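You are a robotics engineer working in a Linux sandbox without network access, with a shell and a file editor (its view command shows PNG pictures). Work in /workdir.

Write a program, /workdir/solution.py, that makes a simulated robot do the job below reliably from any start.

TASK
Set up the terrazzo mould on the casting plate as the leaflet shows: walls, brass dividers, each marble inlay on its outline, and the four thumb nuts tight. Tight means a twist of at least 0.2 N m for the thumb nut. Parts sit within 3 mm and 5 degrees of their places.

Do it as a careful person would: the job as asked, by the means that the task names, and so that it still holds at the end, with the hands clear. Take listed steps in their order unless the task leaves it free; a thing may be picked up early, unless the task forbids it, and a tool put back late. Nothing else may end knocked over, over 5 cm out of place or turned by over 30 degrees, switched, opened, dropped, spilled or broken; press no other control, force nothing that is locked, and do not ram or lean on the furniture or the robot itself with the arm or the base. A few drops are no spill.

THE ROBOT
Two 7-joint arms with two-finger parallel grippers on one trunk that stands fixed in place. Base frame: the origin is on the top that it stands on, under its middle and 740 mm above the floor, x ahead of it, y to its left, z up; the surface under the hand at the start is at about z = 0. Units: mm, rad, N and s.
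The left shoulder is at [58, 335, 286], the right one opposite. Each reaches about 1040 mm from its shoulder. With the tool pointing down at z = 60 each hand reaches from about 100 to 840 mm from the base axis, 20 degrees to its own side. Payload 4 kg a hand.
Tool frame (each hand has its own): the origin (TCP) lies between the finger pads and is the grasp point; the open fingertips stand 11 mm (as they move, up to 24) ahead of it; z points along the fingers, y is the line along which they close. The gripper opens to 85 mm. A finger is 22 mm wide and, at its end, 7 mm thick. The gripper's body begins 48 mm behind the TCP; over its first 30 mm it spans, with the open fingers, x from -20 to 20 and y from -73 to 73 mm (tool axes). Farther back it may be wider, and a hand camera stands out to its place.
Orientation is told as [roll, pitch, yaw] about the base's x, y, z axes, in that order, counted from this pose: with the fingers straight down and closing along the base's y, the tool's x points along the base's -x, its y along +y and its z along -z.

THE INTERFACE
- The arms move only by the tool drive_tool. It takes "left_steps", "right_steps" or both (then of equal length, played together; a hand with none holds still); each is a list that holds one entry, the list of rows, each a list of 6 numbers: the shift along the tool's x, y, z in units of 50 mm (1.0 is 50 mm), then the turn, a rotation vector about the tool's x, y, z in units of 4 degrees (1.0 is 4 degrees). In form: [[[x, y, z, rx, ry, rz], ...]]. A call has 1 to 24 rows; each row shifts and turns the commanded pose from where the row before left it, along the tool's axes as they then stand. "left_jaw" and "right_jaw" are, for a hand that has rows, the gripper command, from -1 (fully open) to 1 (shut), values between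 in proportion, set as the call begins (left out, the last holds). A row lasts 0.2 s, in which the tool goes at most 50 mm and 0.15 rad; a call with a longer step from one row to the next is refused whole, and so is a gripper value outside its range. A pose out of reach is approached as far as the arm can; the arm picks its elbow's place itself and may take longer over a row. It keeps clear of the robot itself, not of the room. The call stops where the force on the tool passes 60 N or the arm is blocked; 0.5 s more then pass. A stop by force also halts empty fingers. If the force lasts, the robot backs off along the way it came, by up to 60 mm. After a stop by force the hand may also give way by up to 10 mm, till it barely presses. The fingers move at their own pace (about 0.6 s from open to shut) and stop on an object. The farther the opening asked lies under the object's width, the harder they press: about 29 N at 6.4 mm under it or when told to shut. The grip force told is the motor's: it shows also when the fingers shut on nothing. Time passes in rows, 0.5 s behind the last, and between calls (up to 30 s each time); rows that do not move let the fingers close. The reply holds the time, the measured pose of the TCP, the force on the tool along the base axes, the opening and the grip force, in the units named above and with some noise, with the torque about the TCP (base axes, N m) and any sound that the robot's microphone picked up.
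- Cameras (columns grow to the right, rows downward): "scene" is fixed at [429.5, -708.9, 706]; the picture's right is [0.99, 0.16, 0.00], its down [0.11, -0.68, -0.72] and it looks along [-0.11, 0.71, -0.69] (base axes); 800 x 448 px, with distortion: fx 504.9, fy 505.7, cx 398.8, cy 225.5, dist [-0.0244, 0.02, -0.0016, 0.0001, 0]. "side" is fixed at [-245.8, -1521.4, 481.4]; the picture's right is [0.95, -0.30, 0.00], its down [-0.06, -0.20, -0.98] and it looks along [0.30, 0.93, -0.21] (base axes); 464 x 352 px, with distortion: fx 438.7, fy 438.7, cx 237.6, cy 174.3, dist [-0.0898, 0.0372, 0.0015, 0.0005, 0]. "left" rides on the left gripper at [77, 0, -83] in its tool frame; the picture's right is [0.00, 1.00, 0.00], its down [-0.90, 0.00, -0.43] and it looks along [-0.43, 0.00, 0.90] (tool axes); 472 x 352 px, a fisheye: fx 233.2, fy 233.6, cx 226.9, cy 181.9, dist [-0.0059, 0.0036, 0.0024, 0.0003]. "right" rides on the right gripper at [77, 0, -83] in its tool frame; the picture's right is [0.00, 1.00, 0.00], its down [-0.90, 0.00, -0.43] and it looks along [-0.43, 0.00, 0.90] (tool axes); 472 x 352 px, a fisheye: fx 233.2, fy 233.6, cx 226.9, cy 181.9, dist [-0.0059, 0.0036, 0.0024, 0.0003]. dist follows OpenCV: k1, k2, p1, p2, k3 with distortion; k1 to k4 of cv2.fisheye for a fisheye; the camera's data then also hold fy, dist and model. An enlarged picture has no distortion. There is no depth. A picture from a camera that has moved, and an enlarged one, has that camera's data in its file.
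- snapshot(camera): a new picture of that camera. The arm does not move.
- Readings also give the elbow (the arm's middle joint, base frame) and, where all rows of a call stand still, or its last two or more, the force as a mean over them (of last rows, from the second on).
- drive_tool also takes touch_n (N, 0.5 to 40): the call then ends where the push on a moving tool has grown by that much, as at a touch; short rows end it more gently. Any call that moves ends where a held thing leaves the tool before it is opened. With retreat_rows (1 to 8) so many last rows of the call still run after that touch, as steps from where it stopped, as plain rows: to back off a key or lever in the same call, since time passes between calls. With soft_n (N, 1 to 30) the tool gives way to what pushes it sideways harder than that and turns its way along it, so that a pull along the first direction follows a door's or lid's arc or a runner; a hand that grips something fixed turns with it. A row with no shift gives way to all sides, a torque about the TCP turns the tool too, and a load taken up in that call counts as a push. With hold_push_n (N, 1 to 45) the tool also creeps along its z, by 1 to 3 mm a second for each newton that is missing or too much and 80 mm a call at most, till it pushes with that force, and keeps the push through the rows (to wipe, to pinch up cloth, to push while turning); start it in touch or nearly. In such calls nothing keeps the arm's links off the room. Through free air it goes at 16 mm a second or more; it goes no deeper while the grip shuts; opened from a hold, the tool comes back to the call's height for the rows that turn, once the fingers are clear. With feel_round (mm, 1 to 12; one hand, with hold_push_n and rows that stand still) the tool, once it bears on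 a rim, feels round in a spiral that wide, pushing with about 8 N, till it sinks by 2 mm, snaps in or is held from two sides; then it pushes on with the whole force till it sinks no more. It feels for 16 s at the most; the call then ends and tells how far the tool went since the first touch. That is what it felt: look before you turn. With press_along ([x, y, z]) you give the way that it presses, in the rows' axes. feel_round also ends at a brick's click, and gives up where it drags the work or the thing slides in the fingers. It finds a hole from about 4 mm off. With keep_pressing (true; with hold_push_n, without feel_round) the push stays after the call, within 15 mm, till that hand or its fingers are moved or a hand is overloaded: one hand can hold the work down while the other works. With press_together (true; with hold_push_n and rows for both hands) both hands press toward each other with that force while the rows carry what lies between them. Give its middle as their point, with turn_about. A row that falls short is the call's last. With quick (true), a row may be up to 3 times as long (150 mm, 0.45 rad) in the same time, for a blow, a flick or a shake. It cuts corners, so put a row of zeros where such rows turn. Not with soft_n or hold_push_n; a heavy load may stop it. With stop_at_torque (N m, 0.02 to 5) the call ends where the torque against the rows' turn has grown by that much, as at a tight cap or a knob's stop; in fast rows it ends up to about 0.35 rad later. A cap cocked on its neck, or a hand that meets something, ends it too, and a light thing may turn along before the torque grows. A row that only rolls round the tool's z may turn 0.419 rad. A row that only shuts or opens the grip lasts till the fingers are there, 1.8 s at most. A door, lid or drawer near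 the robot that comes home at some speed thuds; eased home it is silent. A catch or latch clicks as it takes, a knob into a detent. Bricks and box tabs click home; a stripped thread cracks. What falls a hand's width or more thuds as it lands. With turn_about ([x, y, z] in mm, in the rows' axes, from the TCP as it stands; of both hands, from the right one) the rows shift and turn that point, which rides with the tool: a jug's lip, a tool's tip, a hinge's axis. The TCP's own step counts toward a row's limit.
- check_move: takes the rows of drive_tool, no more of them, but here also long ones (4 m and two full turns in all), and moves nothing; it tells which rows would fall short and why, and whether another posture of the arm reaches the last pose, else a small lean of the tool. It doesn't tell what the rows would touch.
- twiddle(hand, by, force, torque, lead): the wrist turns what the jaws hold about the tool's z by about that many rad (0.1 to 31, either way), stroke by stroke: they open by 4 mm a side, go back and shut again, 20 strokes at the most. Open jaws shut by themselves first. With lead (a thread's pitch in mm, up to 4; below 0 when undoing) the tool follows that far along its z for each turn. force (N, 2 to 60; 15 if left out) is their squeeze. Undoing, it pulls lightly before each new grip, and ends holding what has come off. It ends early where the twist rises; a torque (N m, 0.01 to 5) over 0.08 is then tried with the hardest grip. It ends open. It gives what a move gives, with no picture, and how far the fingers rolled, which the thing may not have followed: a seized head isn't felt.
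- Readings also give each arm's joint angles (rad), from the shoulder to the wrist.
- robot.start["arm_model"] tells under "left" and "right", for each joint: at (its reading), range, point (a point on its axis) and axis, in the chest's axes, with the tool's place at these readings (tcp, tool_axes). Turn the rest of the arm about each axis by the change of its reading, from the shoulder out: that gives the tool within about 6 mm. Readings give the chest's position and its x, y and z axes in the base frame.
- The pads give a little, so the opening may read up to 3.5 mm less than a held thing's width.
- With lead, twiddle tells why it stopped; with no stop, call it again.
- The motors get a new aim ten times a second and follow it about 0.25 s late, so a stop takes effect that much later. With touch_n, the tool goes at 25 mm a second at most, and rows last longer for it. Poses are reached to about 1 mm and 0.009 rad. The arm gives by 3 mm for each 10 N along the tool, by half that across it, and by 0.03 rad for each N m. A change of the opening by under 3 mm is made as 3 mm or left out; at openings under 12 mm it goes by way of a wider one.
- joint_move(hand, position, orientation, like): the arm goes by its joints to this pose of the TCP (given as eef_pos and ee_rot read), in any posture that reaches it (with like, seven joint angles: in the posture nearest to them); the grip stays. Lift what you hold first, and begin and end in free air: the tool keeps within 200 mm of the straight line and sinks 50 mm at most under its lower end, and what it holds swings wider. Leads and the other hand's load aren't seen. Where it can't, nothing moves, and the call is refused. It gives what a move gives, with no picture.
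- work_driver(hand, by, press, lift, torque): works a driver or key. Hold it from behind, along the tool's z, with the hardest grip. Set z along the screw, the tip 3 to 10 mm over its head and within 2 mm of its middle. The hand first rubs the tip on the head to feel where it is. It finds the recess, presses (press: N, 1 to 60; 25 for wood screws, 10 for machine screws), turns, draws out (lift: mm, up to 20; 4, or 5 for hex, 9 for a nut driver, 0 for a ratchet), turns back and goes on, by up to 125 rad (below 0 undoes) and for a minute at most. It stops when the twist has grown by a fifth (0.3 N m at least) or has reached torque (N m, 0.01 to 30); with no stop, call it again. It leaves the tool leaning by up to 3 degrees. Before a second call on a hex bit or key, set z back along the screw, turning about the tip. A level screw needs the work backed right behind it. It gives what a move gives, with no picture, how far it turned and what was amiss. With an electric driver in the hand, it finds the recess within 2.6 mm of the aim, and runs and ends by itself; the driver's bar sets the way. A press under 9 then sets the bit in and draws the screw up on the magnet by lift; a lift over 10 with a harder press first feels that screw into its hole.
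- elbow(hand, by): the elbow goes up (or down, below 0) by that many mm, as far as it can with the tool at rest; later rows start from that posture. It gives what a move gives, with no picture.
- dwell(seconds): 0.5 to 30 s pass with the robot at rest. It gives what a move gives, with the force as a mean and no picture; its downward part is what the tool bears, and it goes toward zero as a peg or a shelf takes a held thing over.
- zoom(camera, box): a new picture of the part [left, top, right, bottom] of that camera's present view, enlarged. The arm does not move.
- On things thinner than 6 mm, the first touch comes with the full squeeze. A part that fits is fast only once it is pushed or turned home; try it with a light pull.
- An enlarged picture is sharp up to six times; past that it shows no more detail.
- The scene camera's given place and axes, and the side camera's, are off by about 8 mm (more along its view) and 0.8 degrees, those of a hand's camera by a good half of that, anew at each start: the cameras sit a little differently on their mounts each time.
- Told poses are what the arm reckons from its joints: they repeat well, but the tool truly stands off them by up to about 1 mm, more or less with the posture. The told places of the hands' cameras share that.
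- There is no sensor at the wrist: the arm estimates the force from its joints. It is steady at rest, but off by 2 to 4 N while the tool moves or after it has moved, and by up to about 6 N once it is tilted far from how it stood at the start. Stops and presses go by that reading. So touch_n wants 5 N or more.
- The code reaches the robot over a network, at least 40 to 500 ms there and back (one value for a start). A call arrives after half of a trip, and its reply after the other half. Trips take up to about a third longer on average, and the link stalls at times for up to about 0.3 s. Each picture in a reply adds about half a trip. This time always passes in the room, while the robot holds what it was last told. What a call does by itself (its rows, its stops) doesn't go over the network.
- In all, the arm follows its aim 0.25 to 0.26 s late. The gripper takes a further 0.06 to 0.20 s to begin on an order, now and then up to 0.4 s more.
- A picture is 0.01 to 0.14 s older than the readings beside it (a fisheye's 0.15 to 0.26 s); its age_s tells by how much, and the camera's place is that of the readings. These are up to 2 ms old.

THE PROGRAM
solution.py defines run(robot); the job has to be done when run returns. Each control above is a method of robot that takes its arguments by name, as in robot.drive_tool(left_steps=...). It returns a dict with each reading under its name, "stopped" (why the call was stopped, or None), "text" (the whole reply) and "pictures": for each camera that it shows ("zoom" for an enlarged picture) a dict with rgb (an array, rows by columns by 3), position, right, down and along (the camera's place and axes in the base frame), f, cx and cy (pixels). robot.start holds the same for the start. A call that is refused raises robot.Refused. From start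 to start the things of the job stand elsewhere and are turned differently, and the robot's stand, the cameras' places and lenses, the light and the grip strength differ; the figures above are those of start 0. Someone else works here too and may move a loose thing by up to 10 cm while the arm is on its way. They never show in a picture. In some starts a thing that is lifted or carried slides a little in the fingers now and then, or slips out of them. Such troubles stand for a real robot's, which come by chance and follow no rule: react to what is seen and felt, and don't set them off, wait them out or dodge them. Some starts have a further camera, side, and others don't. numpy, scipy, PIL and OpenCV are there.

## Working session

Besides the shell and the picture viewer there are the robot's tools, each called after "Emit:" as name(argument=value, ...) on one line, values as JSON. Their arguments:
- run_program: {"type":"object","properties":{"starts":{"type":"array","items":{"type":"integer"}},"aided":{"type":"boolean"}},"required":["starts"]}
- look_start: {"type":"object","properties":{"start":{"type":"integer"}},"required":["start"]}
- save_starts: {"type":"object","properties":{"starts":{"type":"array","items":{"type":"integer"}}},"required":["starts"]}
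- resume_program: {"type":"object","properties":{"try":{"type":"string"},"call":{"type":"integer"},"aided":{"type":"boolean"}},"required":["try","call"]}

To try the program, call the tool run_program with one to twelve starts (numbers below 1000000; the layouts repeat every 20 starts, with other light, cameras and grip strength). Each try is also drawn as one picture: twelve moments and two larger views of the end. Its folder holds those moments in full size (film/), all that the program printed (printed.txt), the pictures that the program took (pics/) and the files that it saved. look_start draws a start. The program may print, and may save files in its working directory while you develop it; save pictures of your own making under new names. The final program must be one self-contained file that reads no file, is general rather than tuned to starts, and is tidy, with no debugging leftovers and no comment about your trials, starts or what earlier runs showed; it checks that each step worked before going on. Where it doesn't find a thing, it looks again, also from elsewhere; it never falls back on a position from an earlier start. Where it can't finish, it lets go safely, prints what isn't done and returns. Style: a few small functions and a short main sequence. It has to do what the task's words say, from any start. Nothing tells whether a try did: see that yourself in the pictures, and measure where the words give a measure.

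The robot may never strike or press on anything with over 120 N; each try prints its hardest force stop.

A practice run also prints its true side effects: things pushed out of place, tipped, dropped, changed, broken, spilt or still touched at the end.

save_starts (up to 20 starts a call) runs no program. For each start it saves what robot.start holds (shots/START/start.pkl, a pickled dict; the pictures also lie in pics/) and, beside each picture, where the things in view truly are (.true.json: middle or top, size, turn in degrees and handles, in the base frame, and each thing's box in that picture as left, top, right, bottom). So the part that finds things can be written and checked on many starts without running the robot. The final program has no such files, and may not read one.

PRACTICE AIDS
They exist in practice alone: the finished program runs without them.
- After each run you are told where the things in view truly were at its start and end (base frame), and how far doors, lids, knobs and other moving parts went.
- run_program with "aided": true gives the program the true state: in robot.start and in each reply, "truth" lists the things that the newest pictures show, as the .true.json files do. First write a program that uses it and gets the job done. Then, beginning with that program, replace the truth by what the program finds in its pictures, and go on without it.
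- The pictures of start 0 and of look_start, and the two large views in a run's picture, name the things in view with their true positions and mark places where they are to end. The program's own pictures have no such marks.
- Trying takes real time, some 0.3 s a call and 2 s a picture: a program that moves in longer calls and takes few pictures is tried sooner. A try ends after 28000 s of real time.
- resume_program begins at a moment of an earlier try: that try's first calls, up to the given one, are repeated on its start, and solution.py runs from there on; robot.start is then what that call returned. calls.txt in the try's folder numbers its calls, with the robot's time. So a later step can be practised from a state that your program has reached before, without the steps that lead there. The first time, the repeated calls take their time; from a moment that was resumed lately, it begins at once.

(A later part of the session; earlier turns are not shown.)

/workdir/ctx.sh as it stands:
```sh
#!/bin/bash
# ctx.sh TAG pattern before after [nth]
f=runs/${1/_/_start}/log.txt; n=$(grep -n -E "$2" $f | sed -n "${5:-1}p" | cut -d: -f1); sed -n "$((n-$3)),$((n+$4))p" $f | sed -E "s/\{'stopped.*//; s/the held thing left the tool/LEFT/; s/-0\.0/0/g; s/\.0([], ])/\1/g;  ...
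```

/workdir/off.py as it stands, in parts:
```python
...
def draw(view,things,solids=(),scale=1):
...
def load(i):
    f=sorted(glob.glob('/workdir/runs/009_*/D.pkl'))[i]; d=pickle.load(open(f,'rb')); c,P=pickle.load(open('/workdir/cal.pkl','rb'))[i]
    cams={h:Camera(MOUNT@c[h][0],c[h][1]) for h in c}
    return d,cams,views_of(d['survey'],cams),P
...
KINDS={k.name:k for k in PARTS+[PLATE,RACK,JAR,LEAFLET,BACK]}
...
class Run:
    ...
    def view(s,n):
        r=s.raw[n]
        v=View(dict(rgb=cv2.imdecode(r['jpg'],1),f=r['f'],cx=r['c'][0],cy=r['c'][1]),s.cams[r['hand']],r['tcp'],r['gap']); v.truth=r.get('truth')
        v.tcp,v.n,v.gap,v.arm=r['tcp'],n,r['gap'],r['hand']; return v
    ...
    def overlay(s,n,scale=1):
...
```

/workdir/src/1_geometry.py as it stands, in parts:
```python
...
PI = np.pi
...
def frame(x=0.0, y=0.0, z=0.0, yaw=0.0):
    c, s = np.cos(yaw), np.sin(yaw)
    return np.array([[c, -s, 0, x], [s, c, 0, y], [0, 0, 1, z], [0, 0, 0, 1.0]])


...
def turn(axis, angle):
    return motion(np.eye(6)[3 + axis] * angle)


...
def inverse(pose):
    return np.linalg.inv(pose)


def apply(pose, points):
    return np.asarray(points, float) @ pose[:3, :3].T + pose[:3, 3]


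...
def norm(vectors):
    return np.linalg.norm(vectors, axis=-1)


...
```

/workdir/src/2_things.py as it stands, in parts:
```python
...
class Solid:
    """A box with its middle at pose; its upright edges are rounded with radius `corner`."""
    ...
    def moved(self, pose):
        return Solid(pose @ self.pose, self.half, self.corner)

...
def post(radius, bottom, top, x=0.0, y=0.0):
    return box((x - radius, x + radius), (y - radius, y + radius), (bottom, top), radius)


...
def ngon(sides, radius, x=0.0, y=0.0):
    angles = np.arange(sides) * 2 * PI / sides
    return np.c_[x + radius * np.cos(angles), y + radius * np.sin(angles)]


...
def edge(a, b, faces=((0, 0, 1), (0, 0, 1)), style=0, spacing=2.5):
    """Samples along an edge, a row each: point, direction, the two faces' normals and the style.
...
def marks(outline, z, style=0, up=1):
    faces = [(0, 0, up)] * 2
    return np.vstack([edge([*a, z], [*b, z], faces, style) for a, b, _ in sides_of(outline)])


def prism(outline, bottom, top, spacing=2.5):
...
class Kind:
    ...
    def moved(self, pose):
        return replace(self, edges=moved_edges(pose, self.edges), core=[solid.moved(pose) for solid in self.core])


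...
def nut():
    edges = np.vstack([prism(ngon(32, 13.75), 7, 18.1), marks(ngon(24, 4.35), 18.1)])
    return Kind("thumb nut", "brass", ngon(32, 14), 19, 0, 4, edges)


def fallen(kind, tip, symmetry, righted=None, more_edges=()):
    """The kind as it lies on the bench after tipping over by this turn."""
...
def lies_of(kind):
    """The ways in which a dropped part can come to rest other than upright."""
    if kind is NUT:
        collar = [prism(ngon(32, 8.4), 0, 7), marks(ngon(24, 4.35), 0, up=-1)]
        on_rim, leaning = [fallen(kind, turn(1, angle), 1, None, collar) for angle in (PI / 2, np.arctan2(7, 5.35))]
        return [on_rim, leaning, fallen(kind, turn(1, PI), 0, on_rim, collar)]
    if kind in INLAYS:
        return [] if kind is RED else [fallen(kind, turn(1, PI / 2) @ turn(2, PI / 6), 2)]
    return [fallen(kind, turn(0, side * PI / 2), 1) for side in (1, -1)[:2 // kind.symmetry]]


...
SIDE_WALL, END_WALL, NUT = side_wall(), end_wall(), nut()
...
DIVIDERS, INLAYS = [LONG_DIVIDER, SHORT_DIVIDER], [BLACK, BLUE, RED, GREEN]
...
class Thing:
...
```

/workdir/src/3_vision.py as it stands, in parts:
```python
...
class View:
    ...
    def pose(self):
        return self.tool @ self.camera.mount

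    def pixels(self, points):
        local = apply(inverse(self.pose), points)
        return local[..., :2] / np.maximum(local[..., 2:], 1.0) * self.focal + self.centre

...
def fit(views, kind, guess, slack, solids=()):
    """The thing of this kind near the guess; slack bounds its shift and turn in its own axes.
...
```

View /workdir/v/a.png

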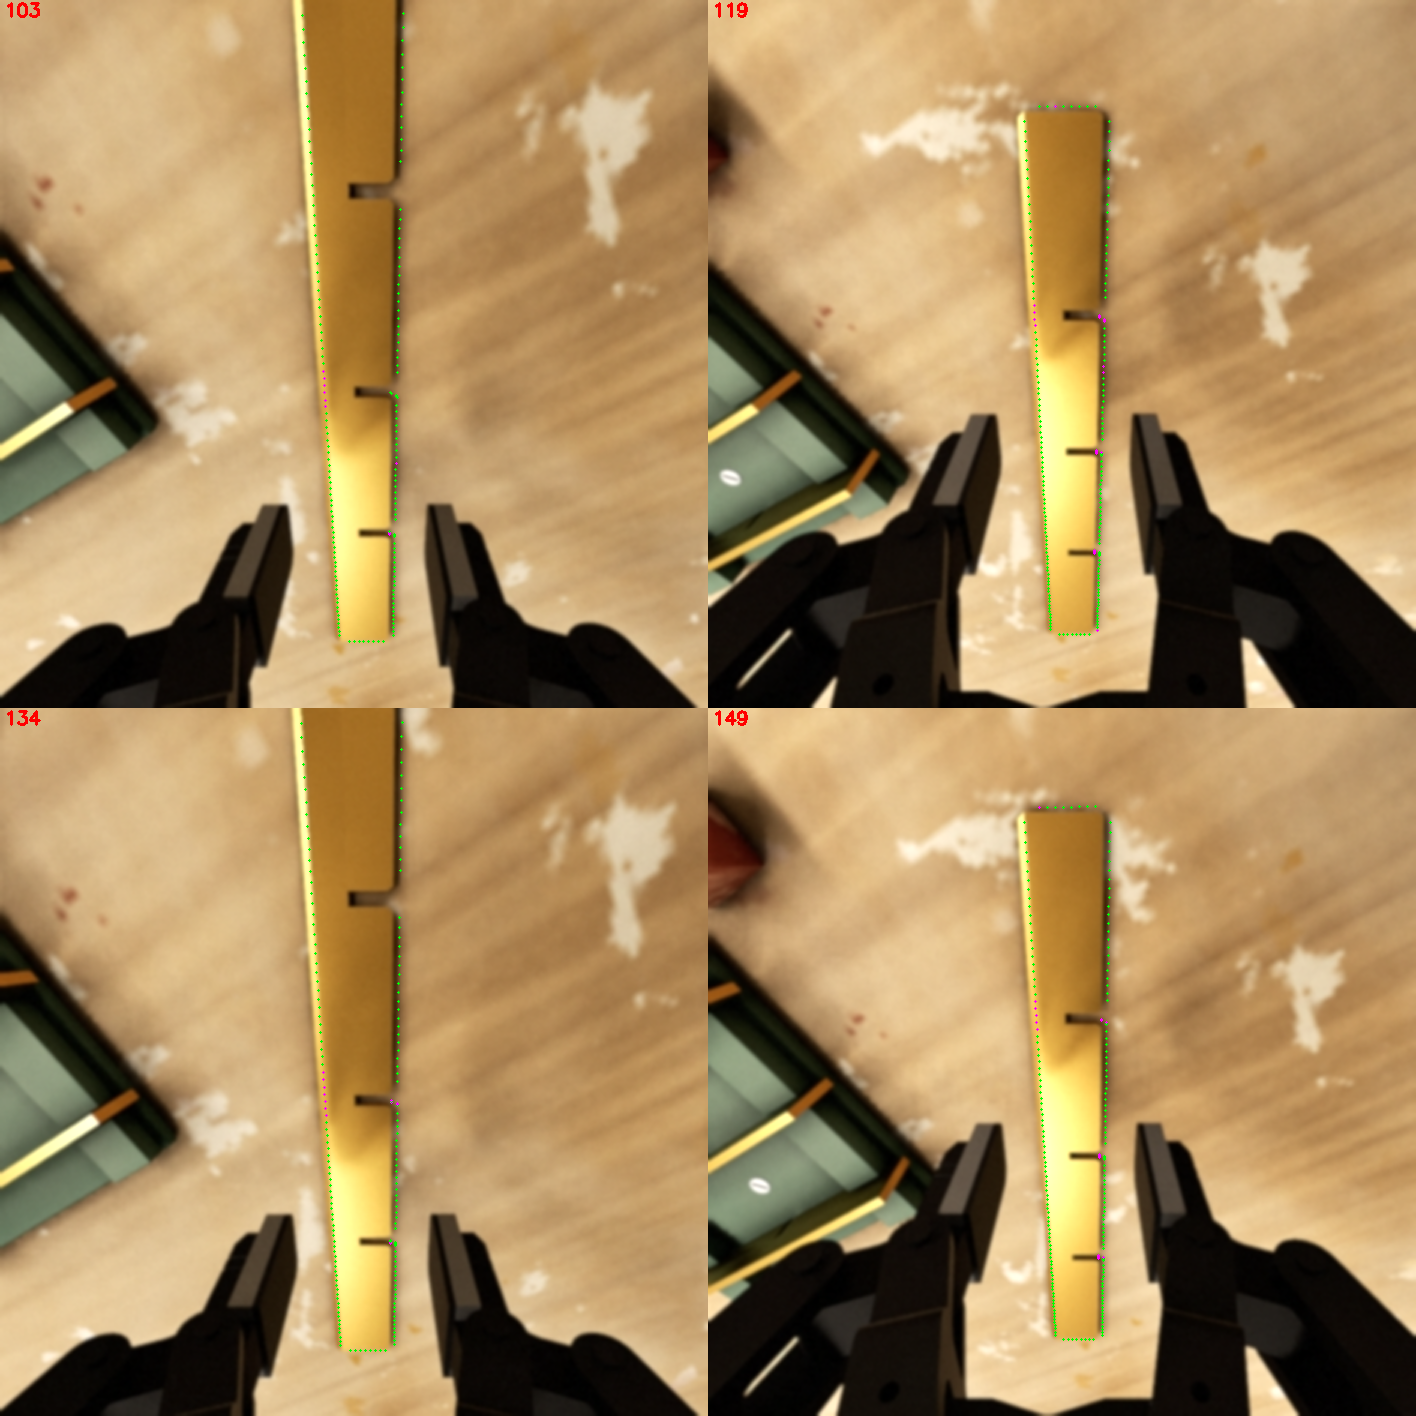

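```bash
cd /workdir && W=200 ./ctx.sh 014_0 'upper arm' 9 4 1; echo ....; W=200 ./ctx.sh 014_0 'LOOK_FOR thumb' 0 34 1 | grep -v check | cut -c1-170; echo ....;  W=200 ./ctx.sh 014_3 'LOOK_FOR thumb' 3 9 1
```

```text
 #150 l 11 {'touch_n': 11.2} t280 [546.6 451.8 29.9] F [2.2 -0.6 0.5] g 43.2   
 #151 l 2  t281 [546.5 451.4 30] F [2.3 -1.2 0.2] g 43.2   
 #152 l 2  t282 [546.6 451.4 30] F [2.9 -1.2 0.4] g 43.2   
 settled [-0.2 0.4 0.6 0.1 0.1 -0.1]
 #153 l 1 {'left_jaw': 1.0} t284 [546.6 451.5 29.9] F [3.1 -1.1 0.1] g 28.1   
 fit [154] thumb nut 0.86 [546.3 451.9 0 -0.1 0 -90.1] d [-0.3 -0.3 0 0 0 0] 
 #155 l 5  t286 [546.5 451.1 59.8] F [1.6 0 -0.7] g 28.1   
 #156 l 24  t292 [520 440.5 80.7] F [5.5 -1 -2.7] g 28.1   
 #157 l 1  t293 [520.1 440.5 80.7] F [5.5 -0.9 -2.7] g 28.1   
 #158 l 3  t295 [520.4 440.2 53.3] F [4.6 -0.5 -2.1] g 28.1  STOP in row 3 (left hand): the arm was blocked (upper arm on something outside) {'the left upper arm leant on something up to 69 N': '' 'ha
 !! stopped in row 3 (left hand): the arm was blocked (upper arm on something outside); the commanded pose is now the measured one call 158
TRIAL FAILED thumb nut Trouble('stopped in row 3 (left hand): the arm was blocked (upper arm on something outside); the commanded pose is now the measured one')
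 free_hands
 #159 l 12  t298 [520.3 439.7 115] F [4.9 0.5 -2.9] g 28.1   {'hardest press of base trunk or arm so far': '69 N' 'stops so far': 1}
....
 LOOK_FOR thumb nut [542.2 427 17.5]
 #187 l 19  t346 [499.3 451.7 126] F [1.8 -1.1 0.2] g 50   {'hardest press of base trunk or arm so far': '69 N' 'stops so far': 1}
 #188 l 1 {'left_jaw': -1.0} t347 [499.2 451.8 126.1] F [1.9 -1.3 0.2] g 85.2   {'hardest press of base trunk or arm so far': '69 N' 'stops so far': 1}
 found thumb nut [189 190] []
 #191 l 5  t352 [481.5 461.5 219.9] F [1.1 -1.6 0.4] g 85.2   {'hardest press of base trunk or arm so far': '69 N' 'stops so far': 1}
 #192 l 1 {'left_jaw': -1.0} t352 [481.5 461.5 219.6] F [1 -1.8 0.4] g 85.2   {'hardest press of base trunk or arm so far': '69 N' 'stops so far': 1}
 found thumb nut [193 194] [('thumb nut/0' 0.53 [532.8 421.2 0 -16.5] '')]
 approach
 plan thumb nut/0 left c2.9 off4 d17 p-30 r0 o42 RELAY [532.8 421.2 0 0 0 -16.5]
 #196 l 1 {'left_jaw': -0.18} t358 [481.5 461.6 219.6] F [1.1 -1.7 0.5] g 50   {'hardest press of base trunk or arm so far': '69 N' 'stops so far': 1}
 #197 l 14  t362 [547.7 417.4 86.2] F [0.1 0.7 1.3] g 50   {'hardest press of base trunk or arm so far': '69 N' 'stops so far': 1}
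 #198 l 2  t363 [547.8 416.6 86] F [-0.2 0.3 1.3] g 50   {'hardest press of base trunk or arm so far': '69 N' 'stops so far': 1}
 fit [199] thumb nut/0 0.31 [528.2 430.1 0 0 0 -36.5] d [-7 7.2 0 0 0 -19.9] 
 fit [199] thumb nut/0 0.33 [542.3 425.5 0 0 0 166.3] d [-7.9 -6.8 0 0 0 2.9] 
 !! the thumb nut isn't where it was call 199
 free_hands
 #200 l 6  t365 [547.2 416.4 114.6] F [0.2 0.3 0.3] g 50   {'hardest press of base trunk or arm so far': '69 N' 'stops so far': 1}
 LOOK_FOR thumb nut [532.8 421.2 0]
 #201 l 13  t368 [483 421.9 125.1] F [2.3 -0.9 -0.8] g 50   {'hardest press of base trunk or arm so far': '69 N' 'stops so far': 1}
 #202 l 1 {'left_jaw': -1.0} t370 [483.1 421.9 125] F [2.1 -1 -0.7] g 85.2   {'hardest press of base trunk or arm so far': '69 N' 'stops so far': 1}
 found thumb nut [203 204] []
 #205 l 5  t374 [462.8 420.8 220.1] F [0.7 -0.2 -0.5] g 85.2   {'hardest press of base trunk or arm so far': '69 N' 'stops so far': 1}
 #206 l 1 {'left_jaw': -1.0} t375 [462.8 420.7 220] F [1 -0.2 -0.2] g 85.2   {'hardest press of base trunk or arm so far': '69 N' 'stops so far': 1}
 found thumb nut [207 208] [('thumb nut/1' 0.57 [368.3 192.8 0 -165.2] '')]
 approach
 !! no way to take a thumb nut call 208
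 free_hands
 approach
 !! no way to take a thumb nut call 208
 free_hands
 approach
 !! no way to take a thumb nut call 208
 free_hands
 approach
 !! no way to take a thumb nut call 208
....
 !! toppled call 188
 free_hands
 #189 r 7  t362 [214.3 -454.4 114.9] F [-3.3 -1.1 -5.2] g 49.5   
 LOOK_FOR thumb nut [265.7 -425.2 46.4]
 #190 r 24  t367 [240.6 -468.4 125.2] F [-1.5 -1.7 -0.6] g 49.5   
 #191 r 1  t368 [240.4 -468.5 125.2] F [-1.4 -1.8 -0.7] g 49.5   
 #192 r 1 {'right_jaw': -1.0} t369 [240.4 -468.4 125.2] F [-1.5 -1.8 -0.7] g 85.2   
 found thumb nut [193 194] [('thumb nut/0' 0.68 [241.5 -400.9 0 -151.6] '')]
 approach
 !! no way to take a thumb nut call 194
 free_hands
 approach
 !! no way to take a thumb nut call 194
```

```bash
cd /workdir && W=170 ./ctx.sh 014_16 "thumb nut isn't" 12 2 1; grep -m1 'found thumb' runs/014_start16/log.txt | cut -c1-400; echo ....; grep -E "found thumb|thumb nut.*(isn|[0-9]\.[0-9][0-9] )|plan thumb|RESC" runs/014_start8/log.txt | cut -c1-150; echo ....; W=230 ./ctx.sh 014_5 "stops so far" 6 3 1
```

```text
 #326 l 1 {'left_jaw': -1.0} t568 [560.5 329.2 319.8] F [-0.7 -0.2 0.4] g 84.8   
 found short divider [327 328] [('short divider' 0.64 [563.3 115.5 6 90.1] 'TRUE [-219 234.9 -1] yaw 26 tilt 90')]
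RESCUED short divider call 328
 approach
 #329 l 22  t584 [110.5 632.5 318.7] F [0.3 1.4 0.6] g 84.8   
 plan thumb nut right c1.6 off0 d13 p0 r0 o43  [504.4 78.4 0 0 0 0]
 #331 r 1 {'right_jaw': -0.18} t585 [106.4 -628.6 318.6] F [0.5 -0.4 -0.5] g 49.9   
 #332 r 24  t591 [432.5 -181 126.8] F [0.2 -1.8 1] g 49.9   
 #333 r 13  t594 [506.7 77.4 87.6] F [-0.2 -0.5 -0.2] g 49.9   
 #334 r 2  t595 [504.4 78.2 87.9] F [-0.7 -1.4 0] g 49.9   
 fit [335] thumb nut 0.22 [499.4 82.4 0 0 0 0] d [-5 3.9 0 0 0 0] 
 fit [335] short divider 0.78 [564.7 119.9 6 0 0 89.5] d [4.4 -1.3 0 0 0 -0.6] TRUE [-225.8 233.9 -1] yaw 26 tilt 90
 !! the thumb nut isn't where it was call 335
TRIAL FAILED thumb nut Trouble("the thumb nut isn't where it was")
 free_hands
  found thumb nut [5, 6, 8, 9, 11, 12, 16, 17, 19, 20, 22, 23] [('thumb nut', 0.76, [461.6, 447.9, -0.0, -0.0], ''), ('thumb nut', 0.7, [669.1, 414.1, 0.0, 0.0], ''), ('thumb nut', 0.68, [504.4, 78.4, -0.0, -0.0], ''), ('thumb nut', 0.67, [555.0, 324.4, 0.0, -0.0], '')]
....
  found thumb nut [5, 6, 8, 9, 11, 12, 16, 17, 19, 20, 22, 23] [('thumb nut', 0.88, [289.6, 326.2, 0.0, 0.0], ''), ('thumb nut', 0.82, [581.6, 311.3, 
NOT RESCUED long divider call 205
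RESCUED end wall call 276
  plan thumb nut left c2.9 off0 d13 p0 r0 o43  [518.1, 246.3, 0.0, -0.0, 0.0, 0.0]
    fit [283] thumb nut 0.90 [517.4, 245.7, 0.0, 0.0, -0.0, 0.0] d [-0.6, -0.6, -0.0, 0.0, -0.0, -0.0] 
  plan thumb nut left c2.2 off0 d13 p0 r0 o43  [517.4, 245.7, 0.0, 0.0, -0.0, 0.0]
    fit [287] thumb nut 0.94 [517.5, 245.8, 0.0, 0.0, -0.0, 0.0] d [0.1, 0.1, 0.0, 0.0, -0.0, 0.0] 
    fit [294] thumb nut 0.91 [517.5, 245.9, 0.0, 0.1, -0.0, 0.0] d [0.0, -0.3, 0.0, 0.0, -0.0, 0.0] 
  found thumb nut [304, 305] [('thumb nut/0', 0.55, [454.8, 337.1, 0.0, -33.8], '')]
  plan thumb nut/0 left c2.3 off4 d17 p-30 r0 o42 RELAY [454.8, 337.1, 0.0, -0.0, 0.0, -33.8]
    fit [310] thumb nut/0 0.36 [459.1, 332.9, -0.0, -0.0, -0.0, -15.8] d [5.9, -1.2, 0.0, -0.0, -0.0, 18.0] 
    fit [310] thumb nut/0 0.32 [455.1, 334.8, -0.0, -0.0, -0.0, 164.7] d [-1.5, 1.8, 0.0, 0.0, -0.0, 18.5] 
  !! the thumb nut isn't where it was call 310
  found thumb nut [314, 315] [('thumb nut/1', 0.55, [309.2, 328.7, -0.0, -174.4], '')]
  plan thumb nut/1 right c3.8 off6 d18 p0 r0 o43 RELAY [309.2, 328.7, -0.0, -0.0, -0.0, -174.4]
    fit [323] thumb nut 0.82 [289.7, 327.2, 0.0, 0.0, 0.0, 0.0] d [0.0, 0.9, -0.0, 0.0, 0.0, 0.0] 
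    fit [323] thumb nut/1 0.13 [304.2, 332.4, 0.0, -0.0, -0.0, -147.2] d [4.7, -4.2, -0.0, -0.0, -0.0, 27.2] 
    fit [323] thumb nut/1 0.14 [300.8, 334.9, 0.0, -0.0, -0.0, -5.4] d [-7.8, 7.0, -0.0, -0.0, -0.0, -11.0] 
  !! the thumb nut isn't where it was call 323
  found thumb nut [327, 328] []
  found thumb nut [331, 332] []
  found thumb nut [335, 336] []
  found thumb nut [341, 342] [('thumb nut/0', 0.55, [445.0, 336.5, -0.0, 166.5], '')]
  plan thumb nut/0 left c8.7 off-1 d18 p15 r0 o42 RELAY [445.0, 336.5, -0.0, 0.0, 0.0, 166.5]
    fit [347] thumb nut/0 0.25 [437.6, 338.3, -0.0, 0.0, -0.0, 172.5] d [7.6, -0.0, 0.0, 0.0, -0.0, 6.0] 
    fit [347] thumb nut/0 0.24 [448.8, 342.3, 0.0, -0.0, -0.0, -15.7] d [2.3, 6.5, -0.0, -0.0, -0.0, -2.3] 
  !! the thumb nut isn't where it was call 347
  found thumb nut [351, 352] []
  found thumb nut [355, 356] [('thumb nut/1', 0.57, [451.4, 341.2, 0.0, 67.2], '')]
  plan thumb nut/1 left c1.4 off-2 d17 p30 r0 o43 RELAY [451.4, 341.2, 0.0, 0.0, 0.0, 67.2]
    fit [361] thumb nut/1 0.42 [451.3, 340.9, -0.0, 0.0, 0.0, 66.8] d [-0.3, -0.0, -0.0, -0.0, 0.0, -0.3] 
    fit [361] thumb nut/1 0.30 [450.4, 340.6, 0.0, -0.0, -0.0, -111.4] d [1.0, -0.6, 0.0, 0.0, 0.0, 1.4] 
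  plan thumb nut/1 left c1.0 off-7 d17 p45 r0 o43 RELAY [451.3, 340.9, -0.0, 0.0, 0.0, 66.8]
    fit [365] thumb nut/1 0.46 [451.6, 340.9, -0.0, 0.0, 0.0, 66.5] d [0.1, -0.3, -0.0, -0.0, 0.0, -0.4] 
  !! the thumb nut isn't where it was call 365
  found thumb nut [369, 370] []
  found thumb nut [373, 374] []
  found thumb nut [377, 378] [('thumb nut', 0.52, [451.5, 340.7, 0.0, -0.0], '')]
RESCUED thumb nut call 378
  plan thumb nut left c2.3 off0 d13 p0 r0 o43  [451.5, 340.7, 0.0, 0.0, 0.0, -0.0]
    fit [383] thumb nut 0.43 [451.1, 340.7, -0.0, 0.0, 0.0, -0.0] d [-0.4, -0.1, -0.0, 0.0, 0.0, -0.0] 
  plan thumb nut left c2.1 off0 d13 p0 r0 o43  [451.1, 340.7, -0.0, 0.0, 0.0, -0.0]
    fit [387] thumb nut 0.40 [451.3, 340.6, -0.0, 0.0, 0.0, 0.0] d [0.1, -0.1, -0.0, 0.0, 0.0, 0.0] 
  !! the thumb nut isn't where it was call 387
TRIAL FAILED thumb nut Trouble("the thumb nut isn't where it was")
  found thumb nut [414, 415] []
RESCUED short divider call 459
....
 #204 r 2  t444 [406.7 -422.8 60] F [1 -0.7 0.8] g 38.9   
 #205 r 2  t445 [405.4 -421.8 59.9] F [0.1 0.4 0.7] g 38.9   
 #206 r 2  t447 [405.8 -421.7 59.7] F [0.8 -0.4 1.1] g 38.9   
 settled [0.3 0 -0.6 -0.1 -0.1 -0.2]
 #207 r 13 {'touch_n': 11.2} t450 [405.8 -422 25.4] F [1.7 0.5 1.3] g 38.9   
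 #208 r 13 {'touch_n': 5.25} t453 [406.4 -422 22.8] F [0.6 0.2 2.3] g 38.9  STOP in row 10 (right hand): touch 
 #209 r 1 {'right_jaw': 1.0} t455 [407.9 -421.7 27] F [0.2 0 6] g 22.9  STOP in row 1 (right hand): the force on the tool passed its limit at 60 N (the readings are from after the stop) {'stops so far': '1 the hardest at 60 N'}
 fit [210] short divider/0 0.25 [380.5 -408.5 0 -0.1 0 -27.1] d [1.2 -0.1 0 0 0 -1] TRUE [-0.3 8.3 0.4] yaw 9 tilt 90
 !! the short divider isn't where it was call 210
 #211 r 1 {'right_jaw': 0.08} t457 [407.8 -421.5 27.1] F [0.7 0.3 0.5] g 39.7   {'stops so far': '1 the hardest at 60 N'}
```

```bash
cd /workdir && cat > t50.py <<'E'
from off import *
ims=[]
for tag,n in [a.split(':') for a in sys.argv[1:]]:
    r=Run(tag); im=r.overlay(min(r.raw,key=lambda k:abs(k-int(n))),1.1); cv2.putText(im,tag,(60,16),0,.6,(0,0,255),2); ims.append(im)
cv2.imwrite('v/a.png',mosaic(ims,3))
E
python t50.py 014_0:199 014_8:310 014_8:347 014_8:365 014_16:335 014_3:193
```

```text
(no output)
```

View /workdir/v/a.png

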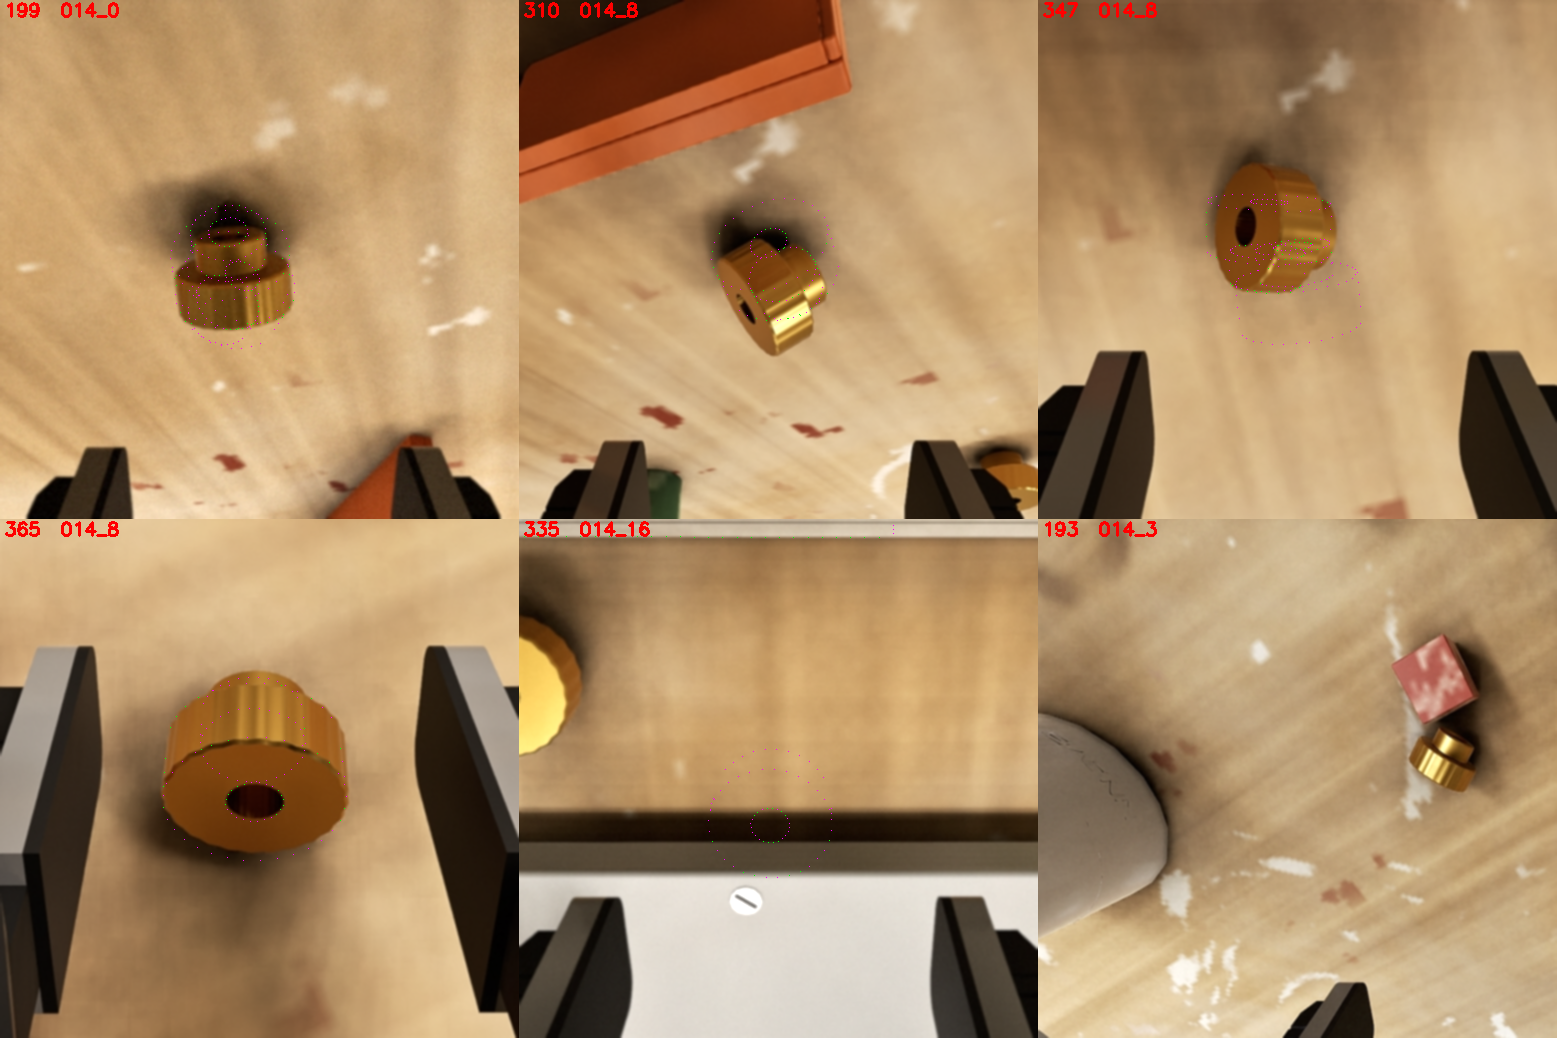

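```bash
cd /workdir && cat > t51.py <<'E'
from off import *
full=Kind("n","brass",ngon(32,14),19,0,4,np.vstack([NUT.edges,prism(ngon(32, 8.4), 0, 7), marks(ngon(24, 4.35), 0, up=-1)]),core=[post(9.5,7.5,17.5)])
def go(tag,ns,xy):
    r=Run(tag); vs=[r.view(n) for n in ns]; res=[]
    for tilt in (50,60,70,80,90):
        k=fallen(full,turn(1,np.radians(tilt)),1)
        for yaw in np.arange(0,360,20):
            t=fit(vs,k,frame(*xy,0,np.radians(yaw)),[8,8,0,0,0,.2]); res.append((t.score,tilt,t.pose@k.rest))
    res.sort(key=lambda x:-x[0]); print([(round(a,2),b) for a,b,_ in res[:6]])
    p=res[0][2]; c=frame(z=12); m=full.moved(inverse(c))
    for _ in range(3): t=fit(vs,m,p@c,[2,2,2,.1,.1,0]); p=t.pose@inverse(c)
    print(t.score,'tilt',np.degrees(np.arccos(p[2,2])),'origin',p[:3,3],'low head',apply(p,np.c_[ngon(64,14),np.full(64,7)])[:,2].min(),'low collar',apply(p,np.c_[ngon(64,8.5),np.zeros(64)])[:,2].min())
    out=[]
    for v in vs:
        im=draw(v,[Thing(full,p)],(),3); u=(v.pixels(apply(p,[0,0,10]))*3).astype(int); s=int(3*24*v.focal/norm(v.pose[:3,3]-p[:3,3]))
        out.append(cv2.resize(cv2.getRectSubPix(im,(2*s,2*s),tuple(map(float,u))),(400,400),interpolation=cv2.INTER_AREA))
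    return out
ims=go('014_8',[310,347,361,365],(451,340))+go('014_0',[199,190,203,189],(540,424))+go('014_3',[193],(241,-401))
cv2.imwrite('v/a.png',mosaic(ims,4))
E
python t51.py
```

```text
[(np.float32(0.71), 60), (np.float32(0.69), 60), (np.float32(0.49), 60), (np.float32(0.43), 50), (np.float32(0.39), 50), (np.float32(0.36), 50)]
0.7471019 tilt 58.368240566673926 origin [447.047 332.05    7.57 ] low head -0.6790508070672665 low collar 0.3326057501348334
[(np.float32(0.63), 60), (np.float32(0.62), 60), (np.float32(0.46), 50), (np.float32(0.41), 70), (np.float32(0.4), 70), (np.float32(0.4), 50)]
0.71848583 tilt 59.26079246822254 origin [542.02  426.142   6.785] low head -1.669747247279048 low collar -0.5204099191541083
[(np.float32(0.68), 80), (np.float32(0.68), 90), (np.float32(0.68), 90), (np.float32(0.68), 80), (np.float32(0.59), 90), (np.float32(0.59), 90)]
0.66393733 tilt 88.97243991075047 origin [ 249.772 -396.67    15.126] low head 1.2539209647043315 low collar 6.627501114259513
```

View /workdir/v/a.png

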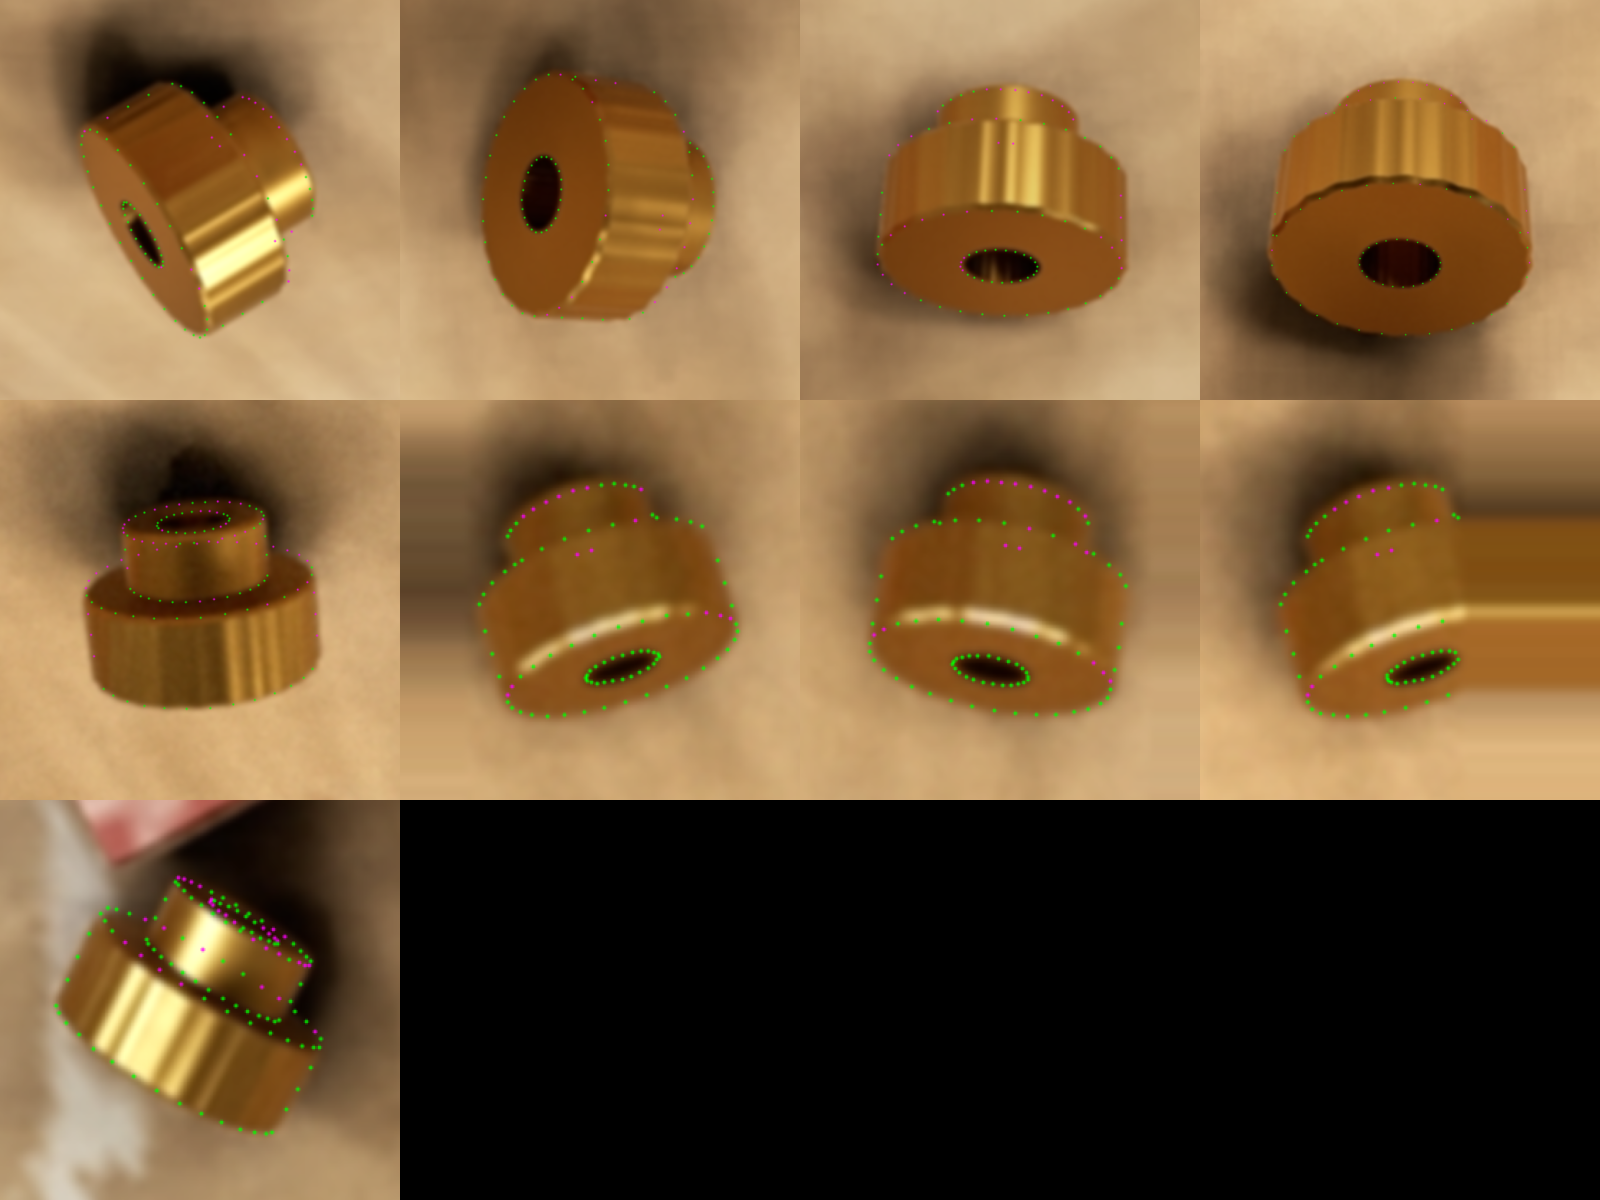

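```bash
cd /workdir && ls runs/014_start0 runs/014_start0/film; sed -n 155,160p runs/014_start0/calls.txt | cut -c1-300; grep -E "furniture|#15[5-9] |#17[0-9] |#18[0-6] " runs/014_start0/log.txt | cut -c1-200; python -c "
import pickle,numpy as np
s=pickle.load(open('shots/0/start.pkl','rb'));m=s['arm_model']['left']
for k,v in m.items(): print(k,v)"
```

```text
runs/014_start0:
calls.txt
film
film.png
fits.pkl
log.txt
pics
printed.txt
solution.py
states.pkl
views.pkl

runs/014_start0/film:
00_0s.png
01_32s.png
02_52s.png
03_77s.png
04_106s.png
05_150s.png
06_190s.png
07_227s.png
08_282s.png
09_357s.png
10_423s.png
11_499s.png
155 286.0 s drive_tool
156 292.1 s drive_tool
157 293.0 s drive_tool
158 295.1 s drive_tool
159 298.2 s drive_tool
160 304.1 s drive_tool
  furniture [('leaflet', 0.77, [548.8, -108.5]), ('wall of the room', 0.83, [773.4, 0.0]), ('rack', 0.6, [385.9, -289.6]), ('jar', 0.34, [657.5, 525.2])]
     #155 l 5  t286 [546.5, 451.1, 59.8] F [1.6, 0.0, -0.7] g 28.1   
     #156 l 24  t292 [520.0, 440.5, 80.7] F [5.5, -1.0, -2.7] g 28.1   
     #157 l 1  t293 [520.1, 440.5, 80.7] F [5.5, -0.9, -2.7] g 28.1   
     #158 l 3  t295 [520.4, 440.2, 53.3] F [4.6, -0.5, -2.1] g 28.1  STOP in row 3 (left hand): the arm was blocked (upper arm on something outside) {'the left upper arm leant on something, up to 69 N
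     #159 l 12  t298 [520.3, 439.7, 115.0] F [4.9, 0.5, -2.9] g 28.1   {'hardest press of base, trunk or arm so far': '69 N', 'stops so far': 1}
     #171 l 1 {'left_jaw': -0.01} t318 [520.1, 439.3, 87.9] F [2.2, 0.1, -0.2] g 43.2   {'hardest press of base, trunk or arm so far': '69 N', 'stops so far': 1}
     #172 l 2  t319 [520.1, 439.6, 59.7] F [0.7, -1.4, 1.1] g 43.2   {'hardest press of base, trunk or arm so far': '69 N', 'stops so far': 1}
     #174 l 2  t320 [520.1, 439.6, 59.6] F [0.9, -1.4, 1.2] g 43.2   {'hardest press of base, trunk or arm so far': '69 N', 'stops so far': 1}
     #175 l 2  t322 [520.8, 438.9, 59.6] F [0.7, -1.9, 1.5] g 43.2   {'hardest press of base, trunk or arm so far': '69 N', 'stops so far': 1}
     #176 l 12 {'touch_n': 11.2} t325 [521.3, 439.9, 29.9] F [1.0, -0.9, 1.5] g 43.2   {'hardest press of base, trunk or arm so far': '69 N', 'stops so far': 1}
     #177 l 2  t326 [521.5, 438.9, 30.2] F [1.5, -0.6, 1.3] g 43.2   {'hardest press of base, trunk or arm so far': '69 N', 'stops so far': 1}
     #178 l 2  t327 [520.5, 439.9, 30.0] F [1.9, -1.0, 1.4] g 43.2   {'hardest press of base, trunk or arm so far': '69 N', 'stops so far': 1}
     #179 l 1 {'left_jaw': 1.0} t328 [520.5, 439.9, 30.0] F [2.1, -0.9, 1.1] g 28.1   {'hardest press of base, trunk or arm so far': '69 N', 'stops so far': 1}
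     #181 l 5  t330 [520.9, 439.4, 59.7] F [-0.3, -0.6, -0.7] g 28.1   {'hardest press of base, trunk or arm so far': '69 N', 'stops so far': 1}
     #182 l 19  t336 [519.4, 440.2, 62.6] F [4.0, 0.2, -1.7] g 28.1   {'hardest press of base, trunk or arm so far': '69 N', 'stops so far': 1}
     #183 l 2  t337 [519.7, 440.3, 32.2] F [4.9, 0.2, -1.3] g 28.1   {'hardest press of base, trunk or arm so far': '69 N', 'stops so far': 1}
     #184 l 1 {'left_jaw': -0.18} t338 [519.7, 440.5, 33.0] F [4.4, 0.1, -1.0] g 50.0   {'hardest press of base, trunk or arm so far': '69 N', 'stops so far': 1}
     #185 l 3  t339 [497.1, 453.7, 77.9] F [4.5, 0.0, -0.6] g 50.0   {'hardest press of base, trunk or arm so far': '69 N', 'stops so far': 1}
     #186 l 8  t342 [497.0, 453.6, 115.0] F [3.1, 1.1, -0.6] g 50.0   {'hardest press of base, trunk or arm so far': '69 N', 'stops so far': 1}
at [-0.40404, 0.41609, -0.82554, 1.57219, 0.31381, 1.29224, 2.67559]
range [[-3.05433, 3.05433], [-2.19911, 2.19911], [-3.05433, 3.05433], [0.03491, 2.53073], [-3.05433, 3.05433], [-2.04204, 2.04204], [-3.05433, 3.05433]]
point [[60.0, 330.0, -128.3], [57.9, 334.9, 0.0], [133.6, 374.2, 192.5], [209.5, 402.0, 386.8], [386.2, 306.3, 331.3], [477.1, 260.4, 302.1], [477.0, 260.2, 134.7]]
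axis [[0.0, 0.0, -1.0], [-0.3932, 0.9195, 0.0], [0.3716, 0.1589, 0.9147], [0.3514, 0.8879, -0.297], [0.8588, -0.432, -0.2753], [0.4494, 0.8934, -0.0002], [-0.0004, -0.0001, -1.0]]
slides [False, False, False, False, False, False, False]
tcp [476.9, 260.2, -7.4]
tool_axes [[-1.0, 0.0, 0.0004], [0.0, 1.0, -0.0001], [-0.0004, -0.0001, -1.0]]
```

View /workdir/runs/014_start0/film.png

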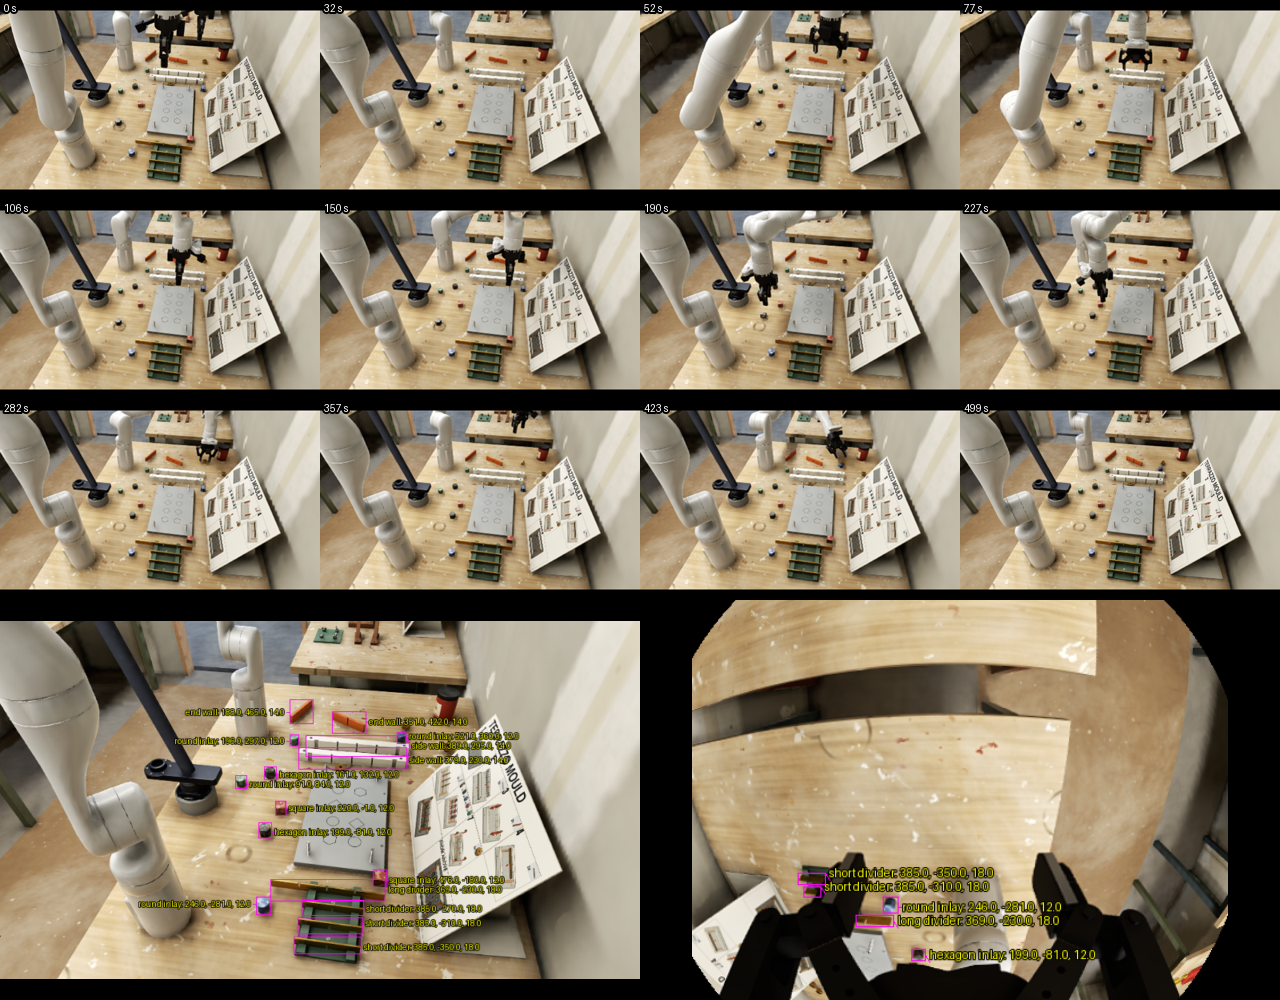

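```bash
cd /workdir && ls shots | tr '\n' ' '; grep -h furniture runs/01[234]*/log.txt | grep -o "'rack', [0-9.]*" | cut -d' ' -f2 | sort | tr '\n' ' '; grep -h furniture runs/01[234]*/log.txt | wc -l
python - <<'E'
import re
p='/workdir/src/2_things.py'; s=open(p).read()
s=s.replace('''        collar = [prism(ngon(32, 8.4), 0, 7), marks(ngon(24, 4.35), 0, up=-1)]
        on_rim, leaning = [fallen(kind, turn(1, angle), 1, None, collar) for angle in (PI / 2, np.arctan2(7, 5.35))]
        return [on_rim, leaning, fallen(kind, turn(1, PI), 0, on_rim, collar)]
''','''        collar = [prism(ngon(32, 8.2), -0.7, 7), marks(ngon(24, 4.35), -0.7, up=-1)]
        on_rim, leaning = [fallen(kind, turn(1, np.radians(angle)), 1, None, collar) for angle in (90, 58.5)]
        return [on_rim, leaning, fallen(kind, turn(1, PI), 0, on_rim, collar)]
''')
s=s.replace('''    return Kind("thumb nut", "brass", ngon(32, 14), 19, 0, 4, edges)''','''    return Kind("thumb nut", "brass", ngon(32, 14), 19, 0, 4, edges, core=[post(9.5, 7.5, 17.5)])''')
s=s.replace('''    return [fallen(kind, turn(0, side * PI / 2), 1) for side in (1, -1)[:2 // kind.symmetry]]
''','''    taper = [edge((-kind.half[0], 1.5, 2.2), (kind.half[0], 1.5, 2.2), [(0, 1, 0)] * 2)] * (kind in DIVIDERS)
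    return [fallen(kind, turn(0, side * PI / 2), 1, None, taper) for side in (1, -1)[:2 // kind.symmetry]]
''')
open(p,'w').write(s)
E
cat > t52.py <<'E'
from off import *
# flat dividers: refit against truth
for tag in sys.argv[1:]:
    r=Run(tag); out=[]
    for f in r.fits:
        if 'divider/' in f['kind'] and f['slack'][0]>2 and f['slack'][0]<3:
            v=r.view(f['views'][0]); k=KINDS[f['kind']]
            t=fit([v],k.gripped,f['pose'],[2.5,3.5,0,0,0,.02],[Solid(*x) for x in f['solids']])
            tr=v.truth; tr=tr.get('things',tr) if isinstance(tr,dict) else tr
            x=min([x for x in tr if 'centre' in x],key=lambda x:norm(t.pose[:3,3]-x['centre']))
            out.append('%.2f>%.2f y %.1f>%.1f'%(f['score'],t.score,((x['centre']-f['pose'][:3,3])@f['pose'][:3,:3])[1],((x['centre']-t.pose[:3,3])@t.pose[:3,:3])[1]))
    print(tag,' | '.join(out))
E
python t52.py 014_16 014_3 014_5 014_8
```

```text
0 1 10 11 12 13 14 15 16 17 18 19 2 3 4 5 6 7 8 9 0.51 0.53 0.56 0.59 0.6 0.67 6
014_16 0.84>0.81 y 2.4>0.5 | 0.80>0.74 y 2.1>-0.0 | 0.82>0.78 y 1.8>-0.1 | 0.82>0.79 y 2.6>0.5 | 0.83>0.83 y 2.1>0.1 | 0.86>0.84 y 1.9>-0.2 | 0.70>0.65 y -0.1>-2.1
014_3 0.88>0.89 y -0.5>-0.6 | 0.88>0.88 y 0.2>0.1 | 0.87>0.86 y 0.2>0.2 | 0.82>0.76 y -2.0>-2.2 | 0.86>0.85 y 0.1>0.1 | 0.80>0.80 y -2.1>-2.3
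014_5 0.72>0.76 y -0.3>-0.4 | 0.81>0.79 y -0.3>-2.3 | 0.63>0.64 y -2.2>-2.4 | 0.69>0.73 y 0.5>0.4 | 0.60>0.66 y -2.1>-2.3 | 0.67>0.65 y 0.2>-1.8 | 0.76>0.89 y 1.7>0.1 | 0.68>0.71 y 0.9>-0.7
014_8 0.41>0.56 y -0.9>-1.4 | 0.45>0.56 y 0.9>-0.6 | 0.47>0.58 y 0.2>-1.2 | 0.43>0.52 y -0.1>-0.5 | 0.68>0.82 y 0.6>-1.0 | 0.71>0.82 y 0.8>-0.7 | 0.76>0.72 y 0.1>-1.5 | 0.81>0.76 y -0.7>-1.0
```

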